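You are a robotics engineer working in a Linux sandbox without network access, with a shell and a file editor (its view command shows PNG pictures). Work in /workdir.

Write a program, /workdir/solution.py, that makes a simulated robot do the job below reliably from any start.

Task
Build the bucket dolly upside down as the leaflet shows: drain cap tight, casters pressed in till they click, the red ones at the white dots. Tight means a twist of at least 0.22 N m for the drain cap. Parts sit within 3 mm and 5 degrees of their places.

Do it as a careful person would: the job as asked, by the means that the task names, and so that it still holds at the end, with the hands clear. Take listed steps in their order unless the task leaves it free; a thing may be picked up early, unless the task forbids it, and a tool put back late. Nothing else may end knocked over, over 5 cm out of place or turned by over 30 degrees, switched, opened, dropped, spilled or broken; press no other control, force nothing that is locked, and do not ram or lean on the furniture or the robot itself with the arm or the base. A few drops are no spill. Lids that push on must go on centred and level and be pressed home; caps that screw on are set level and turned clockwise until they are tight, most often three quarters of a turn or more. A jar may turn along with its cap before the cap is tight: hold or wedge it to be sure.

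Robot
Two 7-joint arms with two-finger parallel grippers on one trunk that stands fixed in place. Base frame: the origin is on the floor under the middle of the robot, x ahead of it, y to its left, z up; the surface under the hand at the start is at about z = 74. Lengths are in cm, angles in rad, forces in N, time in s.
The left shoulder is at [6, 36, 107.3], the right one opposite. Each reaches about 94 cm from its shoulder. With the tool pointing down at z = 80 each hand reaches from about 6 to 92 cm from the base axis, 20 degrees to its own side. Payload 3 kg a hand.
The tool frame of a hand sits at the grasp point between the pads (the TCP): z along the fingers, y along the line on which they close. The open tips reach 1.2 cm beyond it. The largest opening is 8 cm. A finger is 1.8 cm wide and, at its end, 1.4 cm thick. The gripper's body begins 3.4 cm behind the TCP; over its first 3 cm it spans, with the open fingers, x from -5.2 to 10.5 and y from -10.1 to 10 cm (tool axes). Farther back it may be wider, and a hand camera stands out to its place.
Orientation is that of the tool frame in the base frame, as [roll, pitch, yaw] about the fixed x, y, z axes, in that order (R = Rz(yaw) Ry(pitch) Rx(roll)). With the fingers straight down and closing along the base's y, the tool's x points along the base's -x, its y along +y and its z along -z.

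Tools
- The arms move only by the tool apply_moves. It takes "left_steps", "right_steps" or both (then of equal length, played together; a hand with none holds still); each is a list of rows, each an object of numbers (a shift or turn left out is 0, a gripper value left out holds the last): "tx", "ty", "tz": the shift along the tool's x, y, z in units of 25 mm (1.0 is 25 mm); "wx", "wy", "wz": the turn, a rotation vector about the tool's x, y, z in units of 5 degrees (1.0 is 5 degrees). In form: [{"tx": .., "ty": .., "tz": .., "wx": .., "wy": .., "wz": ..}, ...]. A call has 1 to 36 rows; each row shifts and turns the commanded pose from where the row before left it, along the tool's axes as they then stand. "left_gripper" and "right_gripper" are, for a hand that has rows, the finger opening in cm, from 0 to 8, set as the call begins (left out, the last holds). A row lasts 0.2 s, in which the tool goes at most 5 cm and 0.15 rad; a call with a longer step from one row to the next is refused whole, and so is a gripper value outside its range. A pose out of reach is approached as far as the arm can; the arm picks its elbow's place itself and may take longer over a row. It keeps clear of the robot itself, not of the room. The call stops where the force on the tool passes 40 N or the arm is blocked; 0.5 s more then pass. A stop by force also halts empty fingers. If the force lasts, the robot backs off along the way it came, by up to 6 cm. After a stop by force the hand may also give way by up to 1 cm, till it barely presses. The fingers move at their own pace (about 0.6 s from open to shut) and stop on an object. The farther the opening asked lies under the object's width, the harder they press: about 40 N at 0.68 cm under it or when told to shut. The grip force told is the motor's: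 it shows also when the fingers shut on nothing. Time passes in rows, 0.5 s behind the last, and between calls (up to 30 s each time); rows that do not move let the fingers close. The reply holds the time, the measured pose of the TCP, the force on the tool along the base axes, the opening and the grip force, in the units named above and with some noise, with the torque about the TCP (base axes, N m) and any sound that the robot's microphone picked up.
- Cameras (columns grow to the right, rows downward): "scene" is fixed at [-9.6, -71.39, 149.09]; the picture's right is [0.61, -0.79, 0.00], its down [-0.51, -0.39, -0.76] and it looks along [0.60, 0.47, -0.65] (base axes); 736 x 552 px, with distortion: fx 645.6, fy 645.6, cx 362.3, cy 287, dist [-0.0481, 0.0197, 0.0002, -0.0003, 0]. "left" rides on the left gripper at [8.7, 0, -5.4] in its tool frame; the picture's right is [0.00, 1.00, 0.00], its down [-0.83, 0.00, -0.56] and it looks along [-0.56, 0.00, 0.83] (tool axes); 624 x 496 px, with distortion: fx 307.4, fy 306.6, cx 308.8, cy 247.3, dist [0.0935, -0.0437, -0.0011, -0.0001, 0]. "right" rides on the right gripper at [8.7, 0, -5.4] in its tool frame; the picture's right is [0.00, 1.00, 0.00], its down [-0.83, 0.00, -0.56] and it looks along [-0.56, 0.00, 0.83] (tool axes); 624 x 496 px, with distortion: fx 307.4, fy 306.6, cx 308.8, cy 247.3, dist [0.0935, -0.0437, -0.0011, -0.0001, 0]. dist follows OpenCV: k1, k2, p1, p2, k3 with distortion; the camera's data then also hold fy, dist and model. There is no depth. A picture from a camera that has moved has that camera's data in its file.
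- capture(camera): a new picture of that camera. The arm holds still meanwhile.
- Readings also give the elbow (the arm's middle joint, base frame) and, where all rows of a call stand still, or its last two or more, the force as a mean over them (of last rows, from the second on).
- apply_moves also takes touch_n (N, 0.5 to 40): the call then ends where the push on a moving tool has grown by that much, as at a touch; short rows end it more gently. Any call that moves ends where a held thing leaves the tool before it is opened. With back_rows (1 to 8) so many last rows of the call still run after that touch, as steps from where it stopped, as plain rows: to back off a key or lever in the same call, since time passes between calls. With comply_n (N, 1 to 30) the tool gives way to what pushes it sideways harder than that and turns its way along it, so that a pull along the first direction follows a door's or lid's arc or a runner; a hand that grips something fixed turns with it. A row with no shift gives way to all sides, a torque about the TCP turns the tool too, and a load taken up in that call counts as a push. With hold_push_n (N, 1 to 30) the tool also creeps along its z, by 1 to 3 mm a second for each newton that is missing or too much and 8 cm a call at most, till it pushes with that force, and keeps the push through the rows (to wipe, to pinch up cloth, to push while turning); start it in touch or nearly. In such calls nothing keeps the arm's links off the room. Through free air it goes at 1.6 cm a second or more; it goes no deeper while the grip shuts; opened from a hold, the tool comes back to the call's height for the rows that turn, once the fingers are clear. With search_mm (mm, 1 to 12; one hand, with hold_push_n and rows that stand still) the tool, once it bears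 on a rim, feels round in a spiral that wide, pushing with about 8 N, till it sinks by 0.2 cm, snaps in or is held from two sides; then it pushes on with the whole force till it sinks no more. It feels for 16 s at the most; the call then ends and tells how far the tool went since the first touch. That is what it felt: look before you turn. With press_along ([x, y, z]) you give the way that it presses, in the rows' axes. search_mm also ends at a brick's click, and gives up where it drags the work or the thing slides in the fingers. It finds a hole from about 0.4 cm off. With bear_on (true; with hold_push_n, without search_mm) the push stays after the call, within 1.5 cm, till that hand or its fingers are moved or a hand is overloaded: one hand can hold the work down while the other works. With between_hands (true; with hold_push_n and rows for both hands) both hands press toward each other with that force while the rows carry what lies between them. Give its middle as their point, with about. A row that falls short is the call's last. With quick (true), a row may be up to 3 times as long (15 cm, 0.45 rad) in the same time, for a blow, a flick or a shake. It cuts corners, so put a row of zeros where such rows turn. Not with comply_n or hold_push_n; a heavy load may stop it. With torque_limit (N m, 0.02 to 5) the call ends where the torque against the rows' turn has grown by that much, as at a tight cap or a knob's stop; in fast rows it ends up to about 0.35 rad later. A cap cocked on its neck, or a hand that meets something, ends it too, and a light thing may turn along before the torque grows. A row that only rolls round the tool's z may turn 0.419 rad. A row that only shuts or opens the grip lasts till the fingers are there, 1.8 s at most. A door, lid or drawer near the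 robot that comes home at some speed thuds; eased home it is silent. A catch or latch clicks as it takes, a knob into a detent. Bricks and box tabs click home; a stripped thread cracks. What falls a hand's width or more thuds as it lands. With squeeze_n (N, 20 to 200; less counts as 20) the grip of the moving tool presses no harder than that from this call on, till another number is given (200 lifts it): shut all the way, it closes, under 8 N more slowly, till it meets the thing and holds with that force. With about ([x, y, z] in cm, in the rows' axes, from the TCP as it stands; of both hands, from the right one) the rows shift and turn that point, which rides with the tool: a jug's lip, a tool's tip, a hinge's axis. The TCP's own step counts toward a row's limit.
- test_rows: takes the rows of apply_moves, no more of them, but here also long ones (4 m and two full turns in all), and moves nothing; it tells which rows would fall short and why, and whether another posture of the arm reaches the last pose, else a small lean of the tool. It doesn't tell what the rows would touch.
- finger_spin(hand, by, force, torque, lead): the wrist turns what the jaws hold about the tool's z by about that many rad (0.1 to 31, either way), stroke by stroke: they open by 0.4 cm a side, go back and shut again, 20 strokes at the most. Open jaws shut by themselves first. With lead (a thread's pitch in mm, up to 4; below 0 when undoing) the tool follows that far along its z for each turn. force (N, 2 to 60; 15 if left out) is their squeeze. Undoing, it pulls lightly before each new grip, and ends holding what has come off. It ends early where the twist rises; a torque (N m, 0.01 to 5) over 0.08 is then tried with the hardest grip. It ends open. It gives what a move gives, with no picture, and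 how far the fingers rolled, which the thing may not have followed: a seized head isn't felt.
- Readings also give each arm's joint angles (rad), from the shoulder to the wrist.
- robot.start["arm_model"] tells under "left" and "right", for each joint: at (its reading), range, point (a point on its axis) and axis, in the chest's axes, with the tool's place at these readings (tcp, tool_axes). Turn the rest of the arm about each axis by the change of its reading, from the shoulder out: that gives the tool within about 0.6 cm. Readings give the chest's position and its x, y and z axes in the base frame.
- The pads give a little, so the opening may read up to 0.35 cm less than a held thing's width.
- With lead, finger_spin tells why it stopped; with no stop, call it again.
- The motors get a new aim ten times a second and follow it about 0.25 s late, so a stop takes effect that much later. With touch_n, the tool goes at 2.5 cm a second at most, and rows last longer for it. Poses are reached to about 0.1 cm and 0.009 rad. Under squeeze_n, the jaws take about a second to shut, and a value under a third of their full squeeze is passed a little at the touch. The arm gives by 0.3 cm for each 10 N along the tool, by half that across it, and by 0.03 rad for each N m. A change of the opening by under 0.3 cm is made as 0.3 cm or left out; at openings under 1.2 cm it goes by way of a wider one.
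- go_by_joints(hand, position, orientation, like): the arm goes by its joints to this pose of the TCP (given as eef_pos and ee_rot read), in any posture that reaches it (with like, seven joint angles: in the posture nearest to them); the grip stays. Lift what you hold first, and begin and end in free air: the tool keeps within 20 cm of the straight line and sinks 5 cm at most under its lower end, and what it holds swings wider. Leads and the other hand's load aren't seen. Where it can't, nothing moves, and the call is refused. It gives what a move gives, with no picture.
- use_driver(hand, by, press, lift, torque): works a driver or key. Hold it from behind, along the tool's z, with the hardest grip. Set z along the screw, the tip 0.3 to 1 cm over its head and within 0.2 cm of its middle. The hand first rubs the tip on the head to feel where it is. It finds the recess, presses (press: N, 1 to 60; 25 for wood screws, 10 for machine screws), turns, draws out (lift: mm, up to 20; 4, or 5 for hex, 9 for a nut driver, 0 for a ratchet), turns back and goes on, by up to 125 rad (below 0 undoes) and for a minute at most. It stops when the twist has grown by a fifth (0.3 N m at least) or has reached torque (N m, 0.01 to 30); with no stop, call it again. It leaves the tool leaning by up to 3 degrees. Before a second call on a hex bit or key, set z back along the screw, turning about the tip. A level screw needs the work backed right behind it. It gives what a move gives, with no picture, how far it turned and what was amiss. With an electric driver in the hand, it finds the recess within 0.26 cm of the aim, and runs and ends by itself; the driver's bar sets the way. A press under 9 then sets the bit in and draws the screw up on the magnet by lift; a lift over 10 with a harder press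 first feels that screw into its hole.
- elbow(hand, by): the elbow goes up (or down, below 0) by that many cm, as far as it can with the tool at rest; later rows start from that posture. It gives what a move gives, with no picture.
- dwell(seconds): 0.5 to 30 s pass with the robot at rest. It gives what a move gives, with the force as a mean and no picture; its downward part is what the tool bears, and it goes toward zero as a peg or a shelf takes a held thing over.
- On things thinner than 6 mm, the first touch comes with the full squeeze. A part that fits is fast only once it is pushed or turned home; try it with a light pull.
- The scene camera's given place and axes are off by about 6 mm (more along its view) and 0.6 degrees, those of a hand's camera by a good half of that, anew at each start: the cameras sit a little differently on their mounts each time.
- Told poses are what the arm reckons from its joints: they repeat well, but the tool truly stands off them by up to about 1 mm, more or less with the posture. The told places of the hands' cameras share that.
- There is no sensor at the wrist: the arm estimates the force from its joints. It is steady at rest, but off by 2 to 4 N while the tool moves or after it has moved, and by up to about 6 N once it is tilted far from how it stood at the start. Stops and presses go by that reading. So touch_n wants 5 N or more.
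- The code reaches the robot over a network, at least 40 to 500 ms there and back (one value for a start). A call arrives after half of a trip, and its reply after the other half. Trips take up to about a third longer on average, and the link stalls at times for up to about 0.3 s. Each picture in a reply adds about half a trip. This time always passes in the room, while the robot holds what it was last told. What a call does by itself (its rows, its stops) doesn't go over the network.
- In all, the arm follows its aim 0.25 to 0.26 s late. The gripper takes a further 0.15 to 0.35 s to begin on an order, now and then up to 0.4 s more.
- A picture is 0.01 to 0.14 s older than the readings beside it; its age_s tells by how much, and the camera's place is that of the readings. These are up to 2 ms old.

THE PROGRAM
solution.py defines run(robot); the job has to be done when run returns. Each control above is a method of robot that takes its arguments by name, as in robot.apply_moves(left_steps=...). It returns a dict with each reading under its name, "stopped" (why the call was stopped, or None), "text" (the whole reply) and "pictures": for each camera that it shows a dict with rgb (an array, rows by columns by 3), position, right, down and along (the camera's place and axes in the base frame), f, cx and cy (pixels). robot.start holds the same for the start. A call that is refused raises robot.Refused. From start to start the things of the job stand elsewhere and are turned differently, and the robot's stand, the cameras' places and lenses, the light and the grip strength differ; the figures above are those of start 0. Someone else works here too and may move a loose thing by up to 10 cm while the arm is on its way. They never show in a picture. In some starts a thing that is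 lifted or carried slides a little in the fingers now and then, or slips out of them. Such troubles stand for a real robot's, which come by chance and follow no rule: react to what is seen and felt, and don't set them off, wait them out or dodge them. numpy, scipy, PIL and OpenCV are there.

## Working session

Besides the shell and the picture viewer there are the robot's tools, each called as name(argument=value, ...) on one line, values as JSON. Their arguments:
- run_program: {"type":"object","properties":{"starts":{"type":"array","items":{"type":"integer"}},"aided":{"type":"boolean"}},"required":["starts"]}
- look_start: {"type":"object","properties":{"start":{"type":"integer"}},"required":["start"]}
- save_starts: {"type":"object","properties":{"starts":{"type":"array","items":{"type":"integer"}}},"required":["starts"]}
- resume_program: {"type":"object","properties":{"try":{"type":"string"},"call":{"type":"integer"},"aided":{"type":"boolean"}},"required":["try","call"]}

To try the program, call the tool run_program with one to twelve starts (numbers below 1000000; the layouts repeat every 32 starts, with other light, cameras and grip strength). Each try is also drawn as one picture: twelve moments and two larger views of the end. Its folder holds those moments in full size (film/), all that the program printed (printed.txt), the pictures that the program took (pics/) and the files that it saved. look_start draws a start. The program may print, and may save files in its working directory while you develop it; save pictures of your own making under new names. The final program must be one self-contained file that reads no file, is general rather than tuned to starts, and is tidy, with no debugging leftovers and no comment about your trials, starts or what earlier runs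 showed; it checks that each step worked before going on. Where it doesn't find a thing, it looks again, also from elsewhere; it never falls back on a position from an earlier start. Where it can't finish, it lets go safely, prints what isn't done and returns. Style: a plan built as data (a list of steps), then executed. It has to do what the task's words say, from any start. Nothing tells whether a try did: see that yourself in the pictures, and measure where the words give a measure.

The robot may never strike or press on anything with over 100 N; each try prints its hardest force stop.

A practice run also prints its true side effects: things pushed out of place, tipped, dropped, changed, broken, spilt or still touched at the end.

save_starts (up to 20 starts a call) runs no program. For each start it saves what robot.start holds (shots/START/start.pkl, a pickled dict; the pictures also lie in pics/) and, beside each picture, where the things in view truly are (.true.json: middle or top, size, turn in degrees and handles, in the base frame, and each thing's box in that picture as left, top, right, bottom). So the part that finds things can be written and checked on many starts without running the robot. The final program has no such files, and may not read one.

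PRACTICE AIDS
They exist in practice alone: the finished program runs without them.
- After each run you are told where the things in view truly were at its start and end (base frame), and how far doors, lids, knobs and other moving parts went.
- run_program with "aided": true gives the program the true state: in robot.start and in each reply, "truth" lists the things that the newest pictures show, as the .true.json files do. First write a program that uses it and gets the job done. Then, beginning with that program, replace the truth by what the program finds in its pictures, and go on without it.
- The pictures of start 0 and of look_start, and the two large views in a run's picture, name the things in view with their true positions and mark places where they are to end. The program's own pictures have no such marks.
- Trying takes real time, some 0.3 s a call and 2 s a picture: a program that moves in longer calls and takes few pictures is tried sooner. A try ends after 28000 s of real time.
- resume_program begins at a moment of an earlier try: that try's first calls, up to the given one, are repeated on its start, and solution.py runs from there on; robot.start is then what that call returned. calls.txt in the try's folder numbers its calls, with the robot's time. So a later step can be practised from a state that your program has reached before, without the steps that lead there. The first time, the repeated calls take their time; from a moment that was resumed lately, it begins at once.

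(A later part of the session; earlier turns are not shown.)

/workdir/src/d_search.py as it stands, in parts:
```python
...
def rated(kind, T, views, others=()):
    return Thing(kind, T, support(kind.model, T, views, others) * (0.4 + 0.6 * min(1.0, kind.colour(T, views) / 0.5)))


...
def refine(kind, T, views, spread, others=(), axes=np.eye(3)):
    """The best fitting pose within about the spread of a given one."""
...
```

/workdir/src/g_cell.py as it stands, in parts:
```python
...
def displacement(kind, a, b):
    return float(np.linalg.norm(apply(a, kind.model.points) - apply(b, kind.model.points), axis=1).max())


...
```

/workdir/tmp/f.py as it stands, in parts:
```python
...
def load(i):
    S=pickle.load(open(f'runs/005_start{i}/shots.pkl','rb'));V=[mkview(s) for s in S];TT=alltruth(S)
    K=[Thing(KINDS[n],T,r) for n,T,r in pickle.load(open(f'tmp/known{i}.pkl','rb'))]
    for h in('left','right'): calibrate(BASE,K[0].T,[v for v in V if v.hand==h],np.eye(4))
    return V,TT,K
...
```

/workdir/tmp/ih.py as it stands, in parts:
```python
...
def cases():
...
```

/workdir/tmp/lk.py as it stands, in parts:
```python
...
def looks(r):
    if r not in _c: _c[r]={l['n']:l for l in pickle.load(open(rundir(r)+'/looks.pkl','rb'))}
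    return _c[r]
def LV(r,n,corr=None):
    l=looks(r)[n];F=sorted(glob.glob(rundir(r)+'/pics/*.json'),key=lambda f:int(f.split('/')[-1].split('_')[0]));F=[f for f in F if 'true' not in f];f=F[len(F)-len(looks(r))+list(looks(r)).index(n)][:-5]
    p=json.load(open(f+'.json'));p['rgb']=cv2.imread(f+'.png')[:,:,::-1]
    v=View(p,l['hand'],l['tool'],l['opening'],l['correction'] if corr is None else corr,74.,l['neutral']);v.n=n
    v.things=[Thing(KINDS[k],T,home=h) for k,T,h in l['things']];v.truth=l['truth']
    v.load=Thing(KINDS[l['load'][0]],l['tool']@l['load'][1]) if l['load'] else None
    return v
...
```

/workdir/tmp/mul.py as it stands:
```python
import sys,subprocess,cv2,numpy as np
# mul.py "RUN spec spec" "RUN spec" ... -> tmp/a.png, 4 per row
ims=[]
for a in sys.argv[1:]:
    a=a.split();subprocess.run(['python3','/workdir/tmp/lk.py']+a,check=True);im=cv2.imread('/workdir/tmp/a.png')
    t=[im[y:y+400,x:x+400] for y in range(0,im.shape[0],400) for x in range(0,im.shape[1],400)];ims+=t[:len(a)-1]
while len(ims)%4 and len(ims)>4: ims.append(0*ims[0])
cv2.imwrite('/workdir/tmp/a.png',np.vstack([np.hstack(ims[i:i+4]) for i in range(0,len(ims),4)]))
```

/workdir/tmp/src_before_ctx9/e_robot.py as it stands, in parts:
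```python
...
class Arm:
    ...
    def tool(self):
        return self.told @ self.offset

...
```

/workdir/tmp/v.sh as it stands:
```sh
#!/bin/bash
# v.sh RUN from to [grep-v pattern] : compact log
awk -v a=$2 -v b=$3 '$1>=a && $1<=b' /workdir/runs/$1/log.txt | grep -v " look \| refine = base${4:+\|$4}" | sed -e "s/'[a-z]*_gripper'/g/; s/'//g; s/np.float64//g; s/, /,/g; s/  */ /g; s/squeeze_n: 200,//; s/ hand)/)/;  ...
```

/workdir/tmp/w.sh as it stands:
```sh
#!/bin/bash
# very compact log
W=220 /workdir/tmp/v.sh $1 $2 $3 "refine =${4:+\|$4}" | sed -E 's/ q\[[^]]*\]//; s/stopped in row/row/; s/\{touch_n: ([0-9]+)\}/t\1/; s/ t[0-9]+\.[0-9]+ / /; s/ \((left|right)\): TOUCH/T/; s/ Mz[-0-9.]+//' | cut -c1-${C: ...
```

```bash
cd /workdir; ls runs | tail -12; tmp/w.sh 029_start13 85 150 | head -90
```

```text
024_start14
024_start15
025_start11
026_start6
027_start12
028_start14
029_start13
029_start16
029_start17
029_start18
029_start19
029_start20
 85 . r3 p[68.14,-6.56,84.01] F[-1.6,2.1,-0.2] w2.52 
 86 . r24 t7 p[68.13,-6.5,81.12] F[-0.6,2.8,2.6] w2.52 row 24T 
 87 . r1 p[68.13,-6.5,81.21] F[-1.9,2.1,1.8] w2.52 
 88 . r1 {g: 3.91} p[68.13,-6.5,81.21] F[-1.7,1.9,1.9] w3.92 
 89 . r5 p[68.12,-6.51,84.71] F[-1.2,2.9,0.5] w3.92 
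 90 . r3 p[65.26,-3.64,91.73] F[-0.5,1.5,0.3] w3.92 
 91 refit = [68.19,-6.21,74.0] up[0.0,-0.0,1.0] yaw0.0 s0.76
 91 seated = True
 91 carry_out: ===== gasket over the drain real 365s cpu 87s
 91 sighted: gasket at [ 89.2 -28.4 74.4] right cost 3.4 w0.71/2.01 lean 17,17 -> base [68.2 -6.2 77.4]
 92 . r13 {g: 2.01} p[88.42,-26.78,85.54] F[-0.5,0.5,1.9] w2.02 
 93 locate = True gasket r0.79 [89.18,-28.42,74.0] up[0.0,-0.0,1.0] yaw8.0 TRUTH d[0.18,0.08,-0.0] tilt0 yaw-72.0
 93 sighted = True
 93 take: 
 94 . r5 {g: 2.01} p[88.27,-26.83,77.24] F[-0.2,2.8,2.6] w2.02 
 95 . r6 t8 p[88.25,-26.86,75.63] F[-0.7,1.9,0.1] w2.02 
 96 . r1 {g: 0.0} p[88.25,-26.85,75.63] F[-0.7,2.1,0.3] w0.65 
 96 enter: 
 97 . r8 t20 p[88.26,-26.84,78.68] F[-1.8,1.8,-0.7] w0.65 
 98 . r15 p[69.25,-3.55,89.1] F[-2.2,2.1,0.5] w0.65 
 99 regard_load: PRIOR d[0.05,0.04,0.04] tilt2 yaw-5.0
 99 regard_load = in tool: d[0. 0. 0.] [0. 0. 0.]
 99 refit = [68.14,-6.19,74.0] up[0.0,-0.0,1.0] yaw0.0 s0.73
 99 aim = [66.32,-6.36,79.11] up[-0.0,0.3,-0.96] yaw-90.0 HELD d[0.05,0.04,0.04] tilt2 yaw-5.0
 100 . r5 p[66.4,-6.34,82.49] F[-1.7,0.9,2.2] w0.65 
 101 . r1 p[66.42,-6.34,82.5] F[-1.4,3.1,1.4] w0.65 
 102 . r1 p[66.39,-6.45,82.53] F[-1.2,2.1,1.5] w0.65 
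 103 . r1 p[66.29,-6.42,82.51] F[-0.7,0.2,1.2] w0.65 
 104 . r1 p[66.32,-6.39,82.51] F[-2.2,1.9,1.3] w0.65 
 105 . r24 t7 p[66.28,-6.35,81.76] F[-0.2,2.4,1.7] w0.0 row 8 (right): the held thing left the tool 
 105 MISHAP a gasket slipped out of the fingers
 106 . r0 {seconds: 1.5} p[66.29,-6.35,81.76] F[0.1,2.4,0.8] w0.0 
 106 carry_out: ===== gasket over the drain real 387s cpu 88s
 106 seek: [(gasket,1)]
 107 . r15 {g: 8.0} p[71.43,-8.02,96.68] F[0.1,1.2,1.2] w8.0 
 109 . r19 {g: 8.0} p[59.99,-10.79,95.12] F[-0.4,0.6,0.5] w8.0 
 111 . r15 {g: 8.0} p[66.21,-2.84,96.59] F[0.3,3.1,1.2] w8.0 
 112 find_all = gasket 
 113 . r15 p[55.96,-60.13,109.75] F[1.8,2.8,1.1] w8.0 
 114 . l8 {g: 8.0} p[51.95,56.04,103.58] F[-1.9,0.2,-0.6] w8.0 
 116 . l7 {g: 8.0} p[75.88,52.93,103.59] F[-0.1,-2.0,-2.0] w8.0 
 118 . l8 {g: 8.0} p[75.85,23.01,103.61] F[-1.3,-0.1,-2.0] w8.0 
 120 . l7 {g: 8.0} p[51.85,26.04,103.64] F[-1.1,1.4,-0.5] w8.0 
 122 . l9 p[56.21,60.01,110.06] F[-1.2,-0.4,-0.6] w8.0 
 123 . r13 {g: 8.0} p[51.73,-9.02,103.69] F[-1.5,2.0,1.3] w8.0 
 125 . r6 {g: 8.0} p[73.14,-10.16,103.56] F[-0.2,2.0,-2.0] w8.0 
 127 . r8 {g: 8.0} p[75.74,-41.09,103.62] F[0.4,1.2,-0.5] w8.0 
 129 . r7 {g: 8.0} p[51.84,-40.99,103.57] F[-0.4,1.0,1.0] w8.0 
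 130 find_all = gasket 
 130 find_all = gasket 
 131 . r8 p[55.91,-59.99,110.0] F[-1.8,2.7,-1.8] w8.0 
 132 . l8 {g: 8.0} p[51.91,33.94,103.56] F[0.6,-1.1,0.7] w8.0 
 134 . l7 {g: 8.0} p[75.94,30.88,103.54] F[-1.3,-1.4,1.0] w8.0 
 136 . l8 {g: 8.0} p[70.4,3.69,103.55] F[-1.4,0.2,-0.1] w8.0 
 138 . l6 {g: 8.0} p[51.9,3.86,103.53] F[-1.1,-0.8,0.1] w8.0 
 140 . l14 p[56.24,59.98,110.28] F[-1.4,-0.4,0.5] w8.0 
 141 . r8 {g: 8.0} p[51.73,-30.95,103.64] F[-0.8,1.9,0.3] w8.0 
 143 . r7 {g: 8.0} p[75.82,-31.21,103.57] F[0.3,-0.4,0.1] w8.0 
 145 . r8 {g: 8.0} p[73.02,-62.0,103.59] F[-1.2,2.1,1.3] w8.0 
 147 . r6 {g: 8.0} p[51.85,-62.81,103.49] F[-1.7,1.3,0.2] w8.0 
 148 find_all = gasket 
 148 find_all = gasket 
 148 MISHAP no gasket is to be seen
 148 carry_out: ===== gasket over the drain real 442s cpu 102s
 148 seek: [(gasket,1)]
 149 . r8 p[55.96,-60.04,110.06] F[-1.6,-0.5,-1.7] w8.0 
 150 . l5 {g: 8.0} p[49.16,44.97,103.61] F[-1.8,-0.5,-0.4] w8.0 
```

```bash
cd /workdir; OMP_NUM_THREADS=1 python3 tmp/mul.py "029_start13 99:68.15,-6.2,79:5 108:68.15,-6.2,78:9 110:68.15,-6.2,78:9 112:68.15,-6.2,78:9"; cat src/d*; python3 - <<'E'
import sys; sys.path.insert(0,'tmp')
import pickle
L=pickle.load(open('runs/029_start13/looks.pkl','rb'))
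for l in L:
    if 90<l['n']<150: print(l['n'],[(t['name'],t['centre'],t['tilt']) for t in l['truth'] if 'gasket' in t['name'] or 'strainer' in t['name']])
E
```

```text
# ------------------------------------------------------------------ finding things

AREA = ((31, 100), (-76, 66))  # the spans of x and y in which things are sought
SURE, DOUBTFUL = 0.45, 0.25  # ratings of a fit


def sphere(count):
    z = 1 - (2 * np.arange(count) + 1) / count
    a = np.arange(count) * np.pi * (3 - 5 ** 0.5)
    return np.stack([np.sqrt(1 - z * z) * np.cos(a), np.sqrt(1 - z * z) * np.sin(a), z], 1)


def spins(count):
    return turn(np.arange(count)[:, None] * 2 * np.pi / count * Z)


def attitudes(ups, turns):
    """Orientations in which each of these directions of a thing points up, turned about the vertical."""
    return np.concatenate([spins(turns) @ aligning(unit(up), Z) for up in ups])


def lattice(area, step, height=0.0):
    return np.stack(np.meshgrid(np.arange(*area[0], step), np.arange(*area[1], step), [height], indexing="ij"), -1)[:, :, 0]


class Kind:
    """A sort of thing: its shape, the colour by which it is spotted, and how it may lie."""

    SIGHTS = sphere(160)

    def __init__(self, name, model, stuff, anchor, blob, usual, upset=None, detail=56):
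        self.name, self.model, self.stuff, self.detail = name, model, stuff, detail
        self.anchor, self.blob = np.array(anchor, float), blob  # middle and radius of the coloured patch
        self.usual, self.upset = usual, usual if upset is None else upset  # orientations; those after a fall

    @cached_property
    def sketches(self):
        """For each direction of sight, a fixed number of visible edge points and coloured points."""
        model, rows = self.model, []
        patch = np.vstack([apply(s.frame, s.surface(1.5 * model.spacing)) for s in model.solids if s.stuff == self.stuff])
        for sight in self.SIGHTS:
            eye = model.middle + sight * (25 + 2 * model.radius)
            points, tangents, weights = model.outline(eye, 1.3)
            weights = weights * np.linalg.norm(np.cross(tangents, sight), axis=1)
            picks = np.searchsorted(np.cumsum(weights) / weights.sum(), (np.arange(self.detail) + 0.5) / self.detail)
            shown = patch[~model.hides(patch, eye)]
            shown = shown if len(shown) else patch
            rows.append((points[picks], tangents[picks], shown[np.random.default_rng(0).integers(len(shown), size=16)]))
        return [np.array(column, np.float32) for column in zip(*rows)]

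    @cached_property
    def skin(self):
        return self.model.surface(0.14)

    def rises(self, orientations):
        """How high the anchor lies over the floor in these orientations."""
        return (orientations[:, 2] @ (self.anchor - self.model.points).T).max(1)

    def scores(self, R, p, views, stride):
        """Rates many poses at once (rotations, places of the anchor), so many cm apart, by edges and colour."""
        totals = np.zeros((3, len(R)))
        for view in views:
            depth = np.maximum(view.local(p)[:, 2:], 1)
            inside = np.flatnonzero((np.abs(view.pixels(p) - view.centre) < view.centre + view.focal * self.model.radius / depth).all(1))
            for i in range(0, len(inside), 4000):
                some = inside[i:i + 4000]
                pixels = 0.45 * stride * view.focal[0] / np.median(depth[some])
                totals[:, some] += self.evidence(R[some], p[some], view, min((1, 2, 4, 8), key=lambda b: abs(np.log(b / pixels))))
        return (totals[0] + 0.4 * totals[1]) / (totals[2] + 0.4)

    def evidence(self, R, p, view, blur):
        points, tangents, patches = self.sketches
        origin = p - R @ self.anchor
        sight = ((np.einsum("nij,ni->nj", R, view.eye - origin) - self.model.middle) @ self.SIGHTS.T).argmax(1)
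        Rt = (R.transpose(0, 2, 1) @ view.camera[:3, :3]).astype(np.float32)
        shift = view.local(origin).astype(np.float32)[:, None]
        focal, centre = view.focal.astype(np.float32), view.centre.astype(np.float32)
        q, t, c = points[sight] @ Rt + shift, tangents[sight] @ Rt, patches[sight] @ Rt + shift
        flat = q[..., :2] / np.maximum(q[..., 2:], 1)
        du, dv = t[..., 0] - flat[..., 0] * t[..., 2], t[..., 1] - flat[..., 1] * t[..., 2]
        pixels = flat * focal + centre
        grain = sample(view.grain(blur), pixels)
        edges = (grain[..., 0] * (dv * dv - du * du) - 2 * grain[..., 1] * du * dv) / (du * du + dv * dv + 1e-6)
        colour = sample(view.stuff(self.stuff), c[..., :2] / np.maximum(c[..., 2:], 1) * focal + centre)
        return edges.mean(1), colour.mean(1), sample(view.clear, pixels[:, ::4], cv2.INTER_NEAREST).mean(1)

    def colour(self, T, views):
        shares = []
        for view in views:
            sight = np.argmax(self.SIGHTS @ (apply(inverse(T), view.eye) - self.model.middle))
            points = apply(T, self.sketches[2][sight])
            shares += list(sample(view.stuff(self.stuff), view.pixels(points[view.shows(points)])))
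        return float(np.mean(shares)) if shares else 0.0


@dataclass(eq=False)
class Thing:
    kind: Kind
    T: np.ndarray
    rating: float = 1.0
    berth: object = None  # its place in the base, once it is set in
    home: bool = False  # mounted for good
    tamped: int = 0  # how often it was pressed down where it hangs

    @property
    def middle(self):
        return apply(self.T, self.kind.model.middle)

    @property
    def solid(self):
        return self.kind.model, self.T

    @property
    def points(self):
        return apply(self.T, self.kind.model.points)

    def distance(self, points):
        return self.kind.model.distance(apply(inverse(self.T), points))

    def clashes(self, other):
        """Whether the two cannot both be where they are taken to be."""
        apart = self.middle - other.middle
        if np.linalg.norm(apart) > self.kind.model.radius + other.kind.model.radius:
            return False
        if other.kind in FLOORS:
            return np.mean(other.distance(self.points) < 0.1) > 0.7
        return np.hypot(apart[0], apart[1]) < 1.6 or np.mean(other.distance(self.points) < 0.1) > 0.3


def best_views(views, point, count):
    """The views that show a point largest, with its surroundings in the clear."""
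    ring = np.vstack([point, point + 2.0 * around(8)])
    merits = [view.shows(ring).mean() ** 3 * view.scale(point) * unit(view.eye - point)[2] for view in views]
    return [views[i] for i in np.argsort(merits)[::-1][:count] if merits[i] > 0.15 * max(merits)]


def screens(things, point):
    """The solids that may hide something at a point."""
    return [thing.solid for thing in things if np.linalg.norm(thing.middle - point) < thing.kind.model.radius + 9]


def rated(kind, T, views, others=()):
    return Thing(kind, T, support(kind.model, T, views, others) * (0.4 + 0.6 * min(1.0, kind.colour(T, views) / 0.5)))


def peaks(scores, apart, count):
    found = np.argwhere((scores == ndimage.maximum_filter(scores, int(apart) | 1)) & (scores > 0.02))
    return sorted(map(tuple, found), key=lambda ij: -scores[ij])[:count]


def colour_spots(kind, views, heights, known, count, area=AREA):
    """Places where the views agree on a patch of the kind's colour that no known thing explains."""
    step, layers = 0.5, []
    grid = lattice(area, step)
    free = [view.clear & (1 - sum((view.cover(*thing.solid) for thing in known if thing.kind not in FLOORS),
                                  0 * view.clear).clip(0, 1)) for view in views]
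    for height in heights:
        votes, seen = np.zeros((2,) + grid.shape[:2], np.float32)
        for view, mask in zip(views, free):
            pixels = view.pixels(grid + height * Z)
            weight = sample(mask, pixels, cv2.INTER_NEAREST) * np.maximum(unit(view.eye - grid - height * Z)[..., 2], 0) ** 2
            votes += weight * sample(view.stuff(kind.stuff), pixels)
            seen += weight
        inner, outer = (cv2.GaussianBlur(votes, (0, 0), k * kind.blob / step)
                        / (cv2.GaussianBlur(seen, (0, 0), k * kind.blob / step) + 0.3) for k in (0.55, 1.5))
        layers.append(inner - 0.9 * outer)
    levels = np.argmax(layers, 0)
    return [grid[ij] + heights[levels[ij]] * Z for ij in peaks(np.max(layers, 0), 1.6 * kind.blob / step, count)]


def shape_spots(kind, views, orientations, floors, count, area, step):
    """The best scoring poses on a lattice; floors gives the heights under its points."""
    grid = lattice(area, step)
    p = grid.reshape(-1, 3)
    p = p + floors(p)[:, None] * Z
    rises = kind.rises(orientations)
    scores = np.array([kind.scores(np.tile(R, (len(p), 1, 1)), p + rise * Z, views, step).reshape(grid.shape[:2])
                       for R, rise in zip(orientations, rises)])
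    best, p = scores.argmax(0), p.reshape(grid.shape)
    return [pose(p[ij] + rises[best[ij]] * Z - orientations[best[ij]] @ kind.anchor, orientations[best[ij]])
            for ij in peaks(scores.max(0), 5, count)]


def climb(kind, R, p, views, stride, spread, keeps, others=(), axes=np.eye(3)):
    """Narrows many rough poses down to the best fitting one."""
    rng = np.random.default_rng(0)
    lever = 1.8 / kind.model.radius * np.ones(3)
    scores = kind.scores(R, p, views, stride)
    for keep in keeps:
        best = np.argsort(-scores)[:keep]
        stride = max(0.6 * stride, 0.06)
        noise = rng.normal(size=(len(best), 40, 6)) * (np.arange(40) > 0)[:, None]
        noise = (noise * np.minimum(0.7 * stride * np.r_[1, 1, 1, lever], 0.4 * np.array(spread))).reshape(-1, 6)
        R = turn(noise[:, 3:] @ axes.T) @ np.repeat(R[best], 40, 0)
        p = np.repeat(p[best], 40, 0) + noise[:, :3] @ axes.T
        scores = kind.scores(R, p, views, stride).reshape(-1, 40)
        best = scores.argmax(1) + 40 * np.arange(len(scores))
        R, p, scores = R[best], p[best], scores.ravel()[best]
    tried = []
    for i in np.argsort(-scores):
        if len(tried) < 3 and all(np.linalg.norm(R[i] - R[j]) + 0.5 * np.linalg.norm(p[i] - p[j]) > 0.25 for j in tried):
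            tried.append(i)
    fitted = [fit(kind.model, pose(p[i] - R[i] @ kind.anchor, R[i]), views, spread, (4, 3, 2, 1.5), others, axes) for i in tried]
    return max((rated(kind, T, views, others) for T in fitted), key=lambda thing: thing.rating)


def search(kind, spot, views, floors, orientations, others=()):
    """The best fitting pose of a kind with its anchor near a spot, resting on one of the floors."""
    span = 0.6 * kind.blob + 0.3
    steps = np.linspace(-span, span, int(np.clip(np.sqrt(20000 / len(orientations)), 5, 15)))
    offsets = np.stack(np.meshgrid(steps, steps, floors), -1).reshape(-1, 3) + spot * (1, 1, 0)
    p = (offsets[None] + kind.rises(orientations)[:, None, None] * Z).reshape(-1, 3)
    spread = FREE if np.ptp(orientations[:, 2, 2]) > 0.01 else LEVEL
    keeps = (160, 80, 30, 12) if len(orientations) > 100 else (26, 13, 5, 3)
    return climb(kind, np.repeat(orientations, len(offsets), 0), p, views, steps[1] - steps[0], spread, keeps, others)


def refine(kind, T, views, spread, others=(), axes=np.eye(3)):
    """The best fitting pose within about the spread of a given one."""
    steps = np.random.default_rng(0).normal(size=(1200, 6)) * spread
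    stride = max(0.15, 0.4 * max(spread[:3]))
    far = climb(kind, turn(steps[:, 3:] @ axes.T) @ T[:3, :3], apply(T, kind.anchor) + steps[:, :3] @ axes.T, views,
                stride, spread, (24, 12, 6, 4), others, axes)
    near = rated(kind, fit(kind.model, T, views, spread, (6, 4, 3, 2, 1.5), others, axes), views, others)
    return far if far.rating > near.rating + 0.02 else near


def floor_heights(points, known, table):
    """The height of the rack, the base or else the table under each point."""
    heights = np.full(len(points), table)
    for thing in known:
        if thing.kind in FLOORS:
            top = apply(thing.T, thing.kind.anchor)[2]
            heights[thing.distance(points * (1, 1, 0) + (top - 0.5) * Z) < 0] = top
    return heights


def holes(kind, known):
    """The poses in which the racks take a thing of this kind."""
    return [rack.T @ pose(hole) for rack in known for hole in HOLES.get((rack.kind, kind), ())]


def rested(thing, views, known, table):
    """A fitted thing, set down in the hole or on the floor that it is nearly on, and level where it nearly is."""
    kind, T = thing.kind, thing.T
    others = screens([other for other in known if other is not thing], thing.middle)
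    for hole in holes(kind, known):
        if T[2, 2] > 0.95 and np.linalg.norm((hole - T)[:3, 3]) < 1.3:
            found = rated(kind, fit(kind.model, stood(T, hole[:3, 3]), views, STANDING, (6, 4, 3, 2, 1.5), others), views, others)
            if found.rating > thing.rating - 0.12:
                return found
    if kind in RINGS and T[2, 2] < -0.1:
        T = T @ pose(2 * kind.model.middle[2] * Z, turn(np.pi * X))
    up = T[:3, 1 if kind in CASTERS else 2]
    level = abs(up[2]) > 0.98
    if level:
        T = stepped(T, np.r_[0, 0, 0, turn_vector(aligning(up, np.sign(up[2]) * Z))], apply(T, kind.model.middle))
    points = apply(T, kind.model.points)
    gap = min(points[:, 2].min() - floor_heights(points[::9], known, table), key=abs)
    if abs(gap) > 0.8:
        return thing
    ray = sum(unit(view.eye - thing.middle) for view in views)
    T = fit(kind.model, shifted(T, -gap * ray / ray[2]), views, SEATED if level else (1, 1, 0.05, 0.05, 0.05, 0.3), (4, 3, 2, 1.5), others)
    found = rated(kind, T, views, others)
    return found if level and abs(gap) < 0.4 or found.rating > thing.rating - (0.06 if gap > -0.3 else 0.15) else thing


def fits_at(kind, spot, views, known, table, orientations):
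    """The ways in which a thing may lie with its anchor near a spot; a caster looks much like its mirror image."""
    others = screens(known, spot)
    floors = np.unique(floor_heights(spot + np.vstack([0 * Z, 2.5 * around(6)]), known, table))
    found = [search(kind, spot, views, floors, orientations, others)]
    if kind in CASTERS and found[0].rating > DOUBTFUL:
        found.append(refine(kind, found[0].T @ MIRRORED, views, NEARBY, others))
    return [rested(thing, views, known, table) for thing in found]


def fit_in_hole(kind, hole, views, known):
    R = spins(60 if kind.anchor[0] else 1)
    return climb(kind, R, hole[:3, 3] + R @ kind.anchor, views, 0.35, STANDING, (8, 4, 3), screens(known, hole[:3, 3] + kind.anchor * Z))


def candidates(kind, views, known, table, wanted, upset, area):
    """Fits of a kind, wherever there is a sign of one."""
    orientations = kind.upset if upset else kind.usual
    for hole in holes(kind, known):
        chosen = best_views(views, apply(hole, kind.anchor * Z), 3)
        if chosen:
            yield fit_in_hole(kind, hole, chosen, known)
    if kind.blob < 2:
        spots = [apply(T, kind.anchor) for T in shape_spots(
            kind, views, orientations, lambda p: floor_heights(p, known, table), 3 * wanted + 12, area, 0.5 if upset else 0.35)]
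    else:
        heights = table + np.array((1.5, 4, 6.5) if kind.anchor[2] > 5 else (kind.anchor[2], kind.anchor[2] + 3))
        spots = colour_spots(kind, views, heights, known, 2 * wanted + (12 if kind is K_GREY else 3), area)
    for spot in spots:
        chosen = best_views(views, spot, 3)
        if chosen:
            yield from fits_at(kind, spot, chosen, known, table, orientations)


def find_all(kind, views, known, table, wanted, upset=False, area=AREA):
    """Up to so many things of a kind that are not among the known ones, the surest first."""
    kept = []
    for thing in sorted(candidates(kind, views, known, table, wanted, upset, area), key=lambda t: -t.rating):
        if thing.rating > DOUBTFUL and not any(thing.clashes(other) for other in known + kept):
            kept.append(thing)
    return kept[:wanted]


STANDING = (0.15, 0.15, 0.02, 1e-4, 1e-4, 0.3)  # the spread of a thing in a hole
NEARBY = (0.4, 0.4, 0.4, 0.12, 0.12, 0.2)
MIRRORED = pose(WHEEL, turn(np.pi * unit(0.28 * X + Z))) @ pose(-WHEEL)  # keeps a caster's wheel and fork about in place
UPRIGHT = np.eye(3)[None]
TOPPLED = np.concatenate([attitudes([Z, -Z], 1), attitudes([X + 0.12 * Z], 24)])
CASTER_UPS = unit([Y, -Y, X - 0.13 * Z, -X - 0.18 * Z, -X + 0.62 * Z])
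TUMBLED = np.concatenate([attitudes([Z, *CASTER_UPS], 36), attitudes(sphere(60), 18)])
TIPPED = np.concatenate([UPRIGHT, attitudes([X + 4 * Z, X + 1.8 * Z, X + Z, X], 16)])

K_BASE = Kind("base", BASE, "green", PLATE * Z, 12, spins(180)[:36])
K_CASTER_RACK = Kind("caster rack", CASTER_RACK, "wood", 2.8 * Z, 9, spins(72)[:36])
K_SLEEVE_RACK = Kind("sleeve rack", SLEEVE_RACK, "wood", 2.0 * Z, 8, spins(72)[:36])
K_LEAFLET = Kind("leaflet", LEAFLET, "paper", LEAFLET.middle, 14, turn(np.linspace(-0.45, 0.45, 23)[:, None] * Z), detail=120)
K_STRAINER = Kind("strainer", STRAINER, "steel", 2.0 * Z, 1.2, UPRIGHT, TOPPLED)
K_GASKET = Kind("gasket", GASKET, "orange", 0.4 * Z, 2.6, UPRIGHT, TIPPED)
K_CAP = Kind("drain cap", CAP, "yellow", 2.2 * Z, 2.2, spins(36)[:18], attitudes([Z, -Z, X, Y, X + Y, X - Y, X - Z], 24))
K_BUMPER = Kind("bumper", BUMPER, "black", 0.9 * Z, 3.2, UPRIGHT, TIPPED)
K_SLEEVE = Kind("sleeve", SLEEVE, "white", 2.7 * Z, 1.2, UPRIGHT, TOPPLED)
K_RED = Kind("red caster", RED_CASTER, "red", WHEEL, 2.3, TUMBLED[TUMBLED[:, 2, 2] > -0.6], TUMBLED)
K_GREY = Kind("grey caster", GREY_CASTER, "tyre", WHEEL, 2.3, K_RED.usual, TUMBLED)

FLOORS = (K_BASE, K_CASTER_RACK, K_SLEEVE_RACK)
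CASTERS, RINGS = (K_RED, K_GREY), (K_GASKET, K_BUMPER)
ROUND = RINGS + (K_STRAINER, K_SLEEVE)
HOLES = {(K_CASTER_RACK, K_RED): CASTER_HOLES, (K_CASTER_RACK, K_GREY): CASTER_HOLES, (K_SLEEVE_RACK, K_SLEEVE): SLEEVE_HOLES}
91 [('drain strainer', [68.1, -6.4, 79.2], 0), ('drain gasket', [89.0, -28.5, 74.4], 0)]
93 [('drain strainer', [68.1, -6.4, 79.2], 0), ('drain gasket', [89.0, -28.5, 74.4], 0)]
99 [('drain strainer', [68.1, -6.4, 79.2], 0), ('drain gasket', [71.0, -3.4, 87.8], 2)]
108 [('drain strainer', [68.1, -6.4, 79.2], 0), ('drain gasket', [68.0, -6.3, 77.8], 0)]
110 [('drain strainer', [68.1, -6.4, 79.2], 0), ('drain gasket', [68.0, -6.3, 77.8], 0)]
112 [('drain strainer', [68.1, -6.4, 79.2], 0), ('drain gasket', [68.0, -6.3, 77.8], 0)]
115 [('drain strainer', [68.1, -6.4, 79.2], 0), ('drain gasket', [68.0, -6.3, 77.8], 0)]
117 [('drain strainer', [68.1, -6.4, 79.2], 0), ('drain gasket', [68.0, -6.3, 77.8], 0)]
119 [('drain strainer', [68.1, -6.4, 79.2], 0), ('drain gasket', [68.0, -6.3, 77.8], 0)]
121 [('drain strainer', [68.1, -6.4, 79.2], 0), ('drain gasket', [68.0, -6.3, 77.8], 0)]
124 [('drain strainer', [68.1, -6.4, 79.2], 0), ('drain gasket', [68.0, -6.3, 77.8], 0)]
126 [('drain strainer', [68.1, -6.4, 79.2], 0), ('drain gasket', [68.0, -6.3, 77.8], 0)]
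128 [('drain strainer', [68.1, -6.4, 79.2], 0), ('drain gasket', [68.0, -6.3, 77.8], 0)]
130 [('drain strainer', [68.1, -6.4, 79.2], 0), ('drain gasket', [68.0, -6.3, 77.8], 0)]
133 [('drain strainer', [68.1, -6.4, 79.2], 0), ('drain gasket', [68.0, -6.3, 77.8], 0)]
135 [('drain strainer', [68.1, -6.4, 79.2], 0), ('drain gasket', [68.0, -6.3, 77.8], 0)]
137 [('drain strainer', [68.1, -6.4, 79.2], 0), ('drain gasket', [68.0, -6.3, 77.8], 0)]
139 [('drain strainer', [68.1, -6.4, 79.2], 0), ('drain gasket', [68.0, -6.3, 77.8], 0)]
142 [('drain strainer', [68.1, -6.4, 79.2], 0), ('drain gasket', [68.0, -6.3, 77.8], 0)]
144 [('drain strainer', [68.1, -6.4, 79.2], 0), ('drain gasket', [68.0, -6.3, 77.8], 0)]
146 [('drain strainer', [68.1, -6.4, 79.2], 0), ('drain gasket', [68.0, -6.3, 77.8], 0)]
148 [('drain strainer', [68.1, -6.4, 79.2], 0), ('drain gasket', [68.0, -6.3, 77.8], 0)]
```

View /workdir/tmp/a.png

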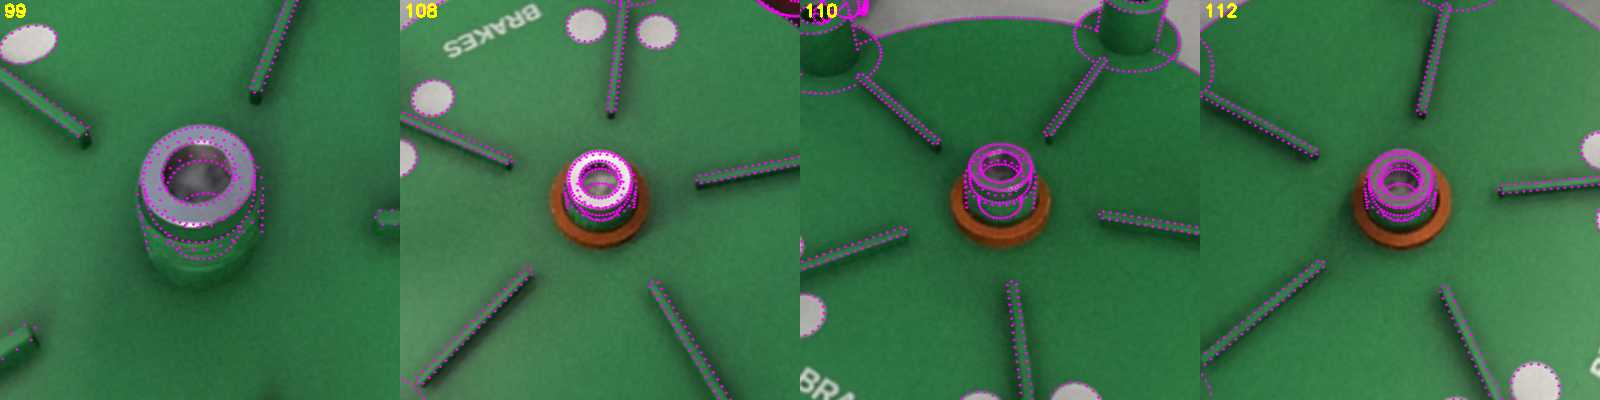

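```bash
cd /workdir; cat tmp/ih.py; wc -l tmp/ih.txt; head -12 tmp/ih.txt; cat tmp/lk.py; cat tmp/ed.py
```

```text
import sys,re; sys.path.insert(0,'/workdir/tmp')
from lk import *
np.set_printoptions(precision=2,suppress=True,linewidth=200)
def cases():
    out=[]
    for f in sorted(glob.glob('/workdir/runs/02[0249]*/looks.pkl')):
        run=f.split('/')[-2];last=None
        for n,l in looks(run).items():
            if l['load'] and 'caster' in l['load'][0]:
                kind=KINDS[l['load'][0]];T=l['tool']@l['load'][1];c=apply(T,kind.model.middle)
                tr=[t for t in l['truth'] if 'caster' in t['name'] and 'sleeve' not in t['name'] and np.linalg.norm(c-t['centre'])<4]
                out.append((run,n,kind.name,tr[0] if tr else None))
    return out
if __name__=='__main__':
  for run,n,k,tr in cases():
    v=LV(run,n);t=v.load;ins=looks(run)[n]['load'][1];ax=v.tool[:3,:3];Yg=abs(ins[1,1])>0.9
    sp=(0.6,0.05,0.7,0.02,0.15,0.02) if Yg else (0.6,0.15,0.7,0.12,0.15,0.12)
    f=refine(t.kind,t.T,[v],sp,axes=ax);r0=rated(t.kind,t.T,[v]).rating
    print(run[:3],run[9:],n,k[:3],'Y' if Yg else 'X',f"ln{np.degrees(np.arcsin(np.hypot(*ins[:2,2]))):.0f} x{ins[0,0]+ins[0,1]:+.0f}",f'r {r0:.2f}>{f.rating:.2f}','tip',(f.T-t.T)[:3,3]@ax,'rot',np.degrees(turn_vector(f.T[:3,:3]@t.T[:3,:3].T)@ax).round(0),
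      *(('prior',(t.middle-tr['centre'])@ax,'fit',(f.middle-tr['centre'])@ax) if tr else ()))
89 tmp/ih.txt
020 0 375 red Y ln0 x+1 r 0.34>0.42 tip [-0.12 -0.04 -0.  ] rot [ 1. -1. -0.] prior [ 0.11 -0.09 -0.04] fit [ 0.03 -0.1  -0.03]
020 0 397 red Y ln0 x+1 r 0.26>0.48 tip [ 0.26  0.04 -0.05] rot [-0.  2.  0.] prior [-0.01  0.03 -0.11] fit [ 0.11  0.06 -0.2 ]
020 0 413 red Y ln0 x+1 r 0.43>0.43 tip [0.   0.01 0.06] rot [-0.  0. -0.] prior [-0.03 -0.04 -0.07] fit [-0.03 -0.04 -0.02]
020 0 432 gre X ln45 x-1 r 0.63>0.72 tip [ 0.1   0.04 -0.12] rot [-1.  2. -1.]
020 0 445 gre Y ln0 x+1 r 0.16>0.21 tip [-0.09 -0.4  -0.36] rot [ 3. -5.  3.]
020 0 481 gre X ln45 x-1 r 0.30>0.79 tip [0.05 0.04 0.11] rot [-1. -0. -0.] prior [-0.11 -0.01 -0.06] fit [-0.07 -0.01  0.07]
020 0 494 gre Y ln0 x-1 r 0.44>0.53 tip [ 0.08 -0.01  0.02] rot [0. 1. 0.] prior [-0.04  0.01 -0.07] fit [-0.03  0.03 -0.03]
020 0 535 gre X ln45 x+1 r 0.19>0.78 tip [ 0.14 -0.06  0.1 ] rot [1. 0. 0.] prior [ 0.01 -0.02 -0.18] fit [ 0.12 -0.03 -0.03]
020 0 548 gre Y ln0 x+1 r 0.28>0.39 tip [-0.02  0.   -0.  ] rot [-0. -1. -0.] prior [ 0.05 -0.03 -0.04] fit [ 0.08 -0.04 -0.03]
020 1 348 red Y ln0 x-1 r 0.37>0.47 tip [ 0.09 -0.04 -0.13] rot [ 0. -0. -0.] prior [ 0.02  0.08 -0.07] fit [ 0.15  0.07 -0.21]
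020 1 384 red X ln45 x+1 r 0.29>0.67 tip [ 0.12 -0.16 -0.14] rot [1. 1. 0.] prior [ 0.02  0.13 -0.03] fit [ 0.07 -0.01 -0.09]
020 1 401 red Y ln0 x+1 r 0.25>0.46 tip [-0.01  0.02 -0.02] rot [ 0. -1.  0.] prior [ 0.13 -0.08 -0.14] fit [ 0.17 -0.03 -0.15]
import sys; sys.path.insert(0,'/workdir')
from dev import *
KINDS={k.name:k for k in FLOORS+(K_LEAFLET,)+tuple(STOCK)}
def rundir(r): return sorted(glob.glob(f'/workdir/runs/{r}*' if '_' not in str(r) else f'/workdir/runs/{r}'))[-1]
_c={}
def looks(r):
    if r not in _c: _c[r]={l['n']:l for l in pickle.load(open(rundir(r)+'/looks.pkl','rb'))}
    return _c[r]
def LV(r,n,corr=None):
    l=looks(r)[n];F=sorted(glob.glob(rundir(r)+'/pics/*.json'),key=lambda f:int(f.split('/')[-1].split('_')[0]));F=[f for f in F if 'true' not in f];f=F[len(F)-len(looks(r))+list(looks(r)).index(n)][:-5]
    p=json.load(open(f+'.json'));p['rgb']=cv2.imread(f+'.png')[:,:,::-1]
    v=View(p,l['hand'],l['tool'],l['opening'],l['correction'] if corr is None else corr,74.,l['neutral']);v.n=n
    v.things=[Thing(KINDS[k],T,home=h) for k,T,h in l['things']];v.truth=l['truth']
    v.load=Thing(KINDS[l['load'][0]],l['tool']@l['load'][1]) if l['load'] else None
    return v
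def lab(im,t): cv2.putText(im,str(t),(4,16),0,.55,(0,255,255),2); return im
if __name__=='__main__':
    # lk.py RUN n[:kind|load|x,y,z][:halfcm] ...
    r=sys.argv[1];ims=[]
    for a in sys.argv[2:]:
        a=a.split(':');v=LV(r,int(a[0]));what=a[1] if len(a)>1 else ''
        items=[t.solid for t in v.things+([v.load] if v.load else []) if t.kind is not K_LEAFLET]
        if a[-1]=='n': items=[];a=a[:-1]
        if not what: im=cv2.resize(draw(v,items,s=1),(400,400*496//624));im=np.vstack([im,np.zeros((400-im.shape[0],400,3),np.uint8)])
        else:
            c=v.load.middle if what=='load' else np.array(eval(what),float) if ',' in what else min([t for t in v.things if t.kind.name.startswith(what)],key=lambda t:np.linalg.norm(t.middle-v.tool[:3,3])).middle
            h=v.scale(c)*(float(a[2]) if len(a)>2 else 4);im=cv2.resize(draw(v,items,c,h,200/h),(400,400))
        ims.append(lab(im,a[0]))
    cv2.imwrite('/workdir/tmp/a.png',grid(ims,min(4,len(ims))))
def sub(f,*pairs):
    f=f if '/' in f else [g for g in __import__('glob').glob('/workdir/src/*.py') if g.split('/')[-1].startswith(f)][0]
    s=open(f).read()
    for a,b in zip(pairs[::2],pairs[1::2]):
        assert s.count(a)==1,(s.count(a),a)
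        s=s.replace(a,b)
    open(f,'w').write(s)
def redef(f,name,text):
    """replace a top-level def or a method by name"""
    import re
    f=[g for g in __import__('glob').glob('/workdir/src/*.py') if g.split('/')[-1].startswith(f)][0]
    L=open(f).read().split('\n')
    idx=[i for i,l in enumerate(L) if re.match(rf'\s*def {name}\(',l)]
    assert len(idx)==1,(name,idx)
    i=idx[0];ind=len(L[i])-len(L[i].lstrip());j=i+1
    while j<len(L) and (not L[j].strip() or len(L[j])-len(L[j].lstrip())>ind): j+=1
    while not L[j-1].strip(): j-=1
    new=text.strip('\n').split('\n') if text.strip() else []
    if not new:
        while j<len(L) and not L[j].strip(): j+=1
    L[i:j]=new
    open(f,'w').write('\n'.join(L))
```

```bash
cd /workdir; cat > tmp/ih2.py <<'E'
import sys; sys.path.insert(0,'/workdir/tmp')
from ih import *
for run,n,k,tr in cases():
    v=LV(run,n);t=v.load;ins=looks(run)[n]['load'][1];ax=v.tool[:3,:3];Yg=abs(ins[1,1])>0.9
    sp=np.array((0.6,0.05,0.7,0.02,0.15,0.02) if Yg else (0.6,0.15,0.7,0.12,0.15,0.12))
    f=refine(t.kind,t.T,[v],sp,axes=ax);r0=rated(t.kind,t.T,[v]).rating
    g=refine(t.kind,t.T,[v],(0.08,0.05,0.08,0.015,0.015,0.015),axes=ax)
    d=np.linalg.norm((f.T-t.T)[:2,3])
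    print(run[:3],run[9:],n,k[:3],'Y' if Yg else 'X',f"ln{np.degrees(np.arcsin(np.hypot(*ins[:2,2]))):.0f} x{ins[0,0]+ins[0,1]:+.0f}",f'r {r0:.2f} near {g.rating:.2f} d{np.linalg.norm((g.T-t.T)[:2,3]):.2f} far {f.rating:.2f} d{d:.2f} dz{(f.T-t.T)[2,3]:.2f}',
      *(('prior',(t.middle-tr['centre'])@ax,'fit',(f.middle-tr['centre'])@ax) if tr else ()),'BIG' if displacement(t.kind,f.T,t.T)>0.45 else '')
E
OMP_NUM_THREADS=1 python3 tmp/ih2.py > tmp/ih2.txt; grep BIG tmp/ih2.txt; grep -v BIG tmp/ih2.txt | awk '{print $5, $11, $14}' | sort | awk '{printf "%s:%s/%s ",$1,$2,$3}'
```

```text
020 0 445 gre Y ln0 x+1 r 0.16 near 0.20 d0.26 far 0.21 d0.41 dz0.36 BIG
020 1 467 gre Y ln0 x+1 r 0.13 near 0.21 d0.19 far 0.31 d0.51 dz-0.52 prior [ 0.69 -0.05 -0.41] fit [0.72 0.07 0.3 ] BIG
022 5 436 gre Y ln0 x-1 r 0.30 near 0.43 d0.37 far 0.43 d0.51 dz-0.17 prior [-0.32 -0.05 -0.  ] fit [-0.41 -0.02  0.06] BIG
022 5 482 gre Y ln0 x-1 r 0.30 near 0.40 d0.29 far 0.43 d0.44 dz-0.13 prior [-0.35 -0.08 -0.06] fit [-0.46 -0.07 -0.01] BIG
022 7 355 red Y ln0 x-1 r 0.30 near 0.45 d0.02 far 0.44 d0.17 dz-0.44 prior [-0.07 -0.02 -0.08] fit [-0.38 -0.03  0.41] BIG
022 9 587 gre X ln45 x+1 r 0.13 near 0.21 d0.37 far 0.73 d0.91 dz-1.22 prior [ 1.02  0.23 -1.28] fit [ 0.1   0.11 -0.01] BIG
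022 9 634 gre X ln45 x+1 r 0.14 near 0.29 d0.39 far 0.81 d0.55 dz-0.76 prior [ 0.91  0.2  -1.19] fit [0.09 0.1  0.  ] BIG
024 10 388 red X ln45 x-1 r 0.36 near 0.68 d0.13 far 0.78 d0.46 dz-0.51 prior [ 0.23  0.02 -0.25] fit [-0.03  0.02  0.07] BIG
024 10 433 red X ln45 x-1 r 0.38 near 0.69 d0.10 far 0.77 d0.44 dz-0.46 prior [ 0.23  0.04 -0.24] fit [-0.01  0.06  0.04] BIG
024 11 531 gre Y ln0 x-1 r 0.16 near 0.37 d0.17 far 0.40 d1.12 dz-0.18 BIG
024 14 401 red Y ln0 x-1 r 0.24 near 0.35 d0.05 far 0.42 d1.40 dz-0.89 prior [0.14 0.08 0.04] fit [-0.83  0.03  0.81] BIG
024 14 451 red X ln45 x+1 r 0.13 near 0.65 d0.45 far 0.77 d0.59 dz-0.18 prior [-0.08  0.2  -0.24] fit [ 0.04 -0.   -0.04] BIG
024 14 496 red X ln45 x+1 r 0.20 near 0.52 d0.35 far 0.68 d0.58 dz-0.18 prior [-0.03  0.14 -0.22] fit [ 0.03 -0.03 -0.07] BIG
024 15 485 gre Y ln30 x-1 r 0.29 near 0.35 d0.21 far 0.47 d0.13 dz0.18 prior [-0.11 -0.04  0.13] fit [ 0.05 -0.07 -0.14] BIG
024 15 522 gre Y ln0 x-1 r 0.26 near 0.38 d0.16 far 0.41 d0.13 dz-0.30 BIG
029 16 505 red Y ln0 x-1 r 0.10 near 0.25 d0.27 far 0.44 d0.54 dz-1.13 prior [ 0.06  0.03 -1.16] fit [ 0.06 -0.08 -0.18] BIG
029 17 475 red X ln45 x-1 r 0.09 near 0.46 d0.34 far 0.81 d0.74 dz-0.22 prior [-0.02 -0.1  -0.4 ] fit [ 0.16  0.08 -0.05] BIG
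X:0.53/0.56 X:0.57/0.57 X:0.58/0.54 X:0.63/0.64 X:0.68/0.68 X:0.68/0.70 X:0.70/0.69 X:0.71/0.67 X:0.71/0.74 X:0.71/0.74 X:0.72/0.73 X:0.72/0.75 X:0.73/0.72 X:0.73/0.79 X:0.74/0.75 X:0.74/0.77 X:0.74/0.78 X:0.74/0.78 X:0.74/0.79 X:0.75/0.78 X:0.75/0.81 X:0.75/0.83 X:0.76/0.78 X:0.76/0.78 X:0.77/0.76 X:0.77/0.79 X:0.78/0.78 X:0.78/0.79 X:0.78/0.79 X:0.78/0.79 X:0.78/0.80 X:0.79/0.79 X:0.79/0.80 X:0.79/0.82 X:0.80/0.82 X:0.81/0.81 X:0.82/0.86 X:0.83/0.83 Y:0.18/0.22 Y:0.24/0.26 Y:0.30/0.35 Y:0.37/0.35 Y:0.38/0.39 Y:0.39/0.42 Y:0.39/0.44 Y:0.39/0.45 Y:0.39/0.47 Y:0.40/0.37 Y:0.40/0.41 Y:0.41/0.41 Y:0.41/0.42 Y:0.42/0.43 Y:0.42/0.48 Y:0.42/0.50 Y:0.43/0.42 Y:0.43/0.43 Y:0.43/0.46 Y:0.43/0.47 Y:0.44/0.45 Y:0.45/0.44 Y:0.45/0.46 Y:0.45/0.48 Y:0.46/0.45 Y:0.46/0.46 Y:0.46/0.47 Y:0.47/0.48 Y:0.49/0.41 Y:0.49/0.50 Y:0.49/0.52 Y:0.50/0.50 Y:0.52/0.52 Y:0.52/0.53 
```

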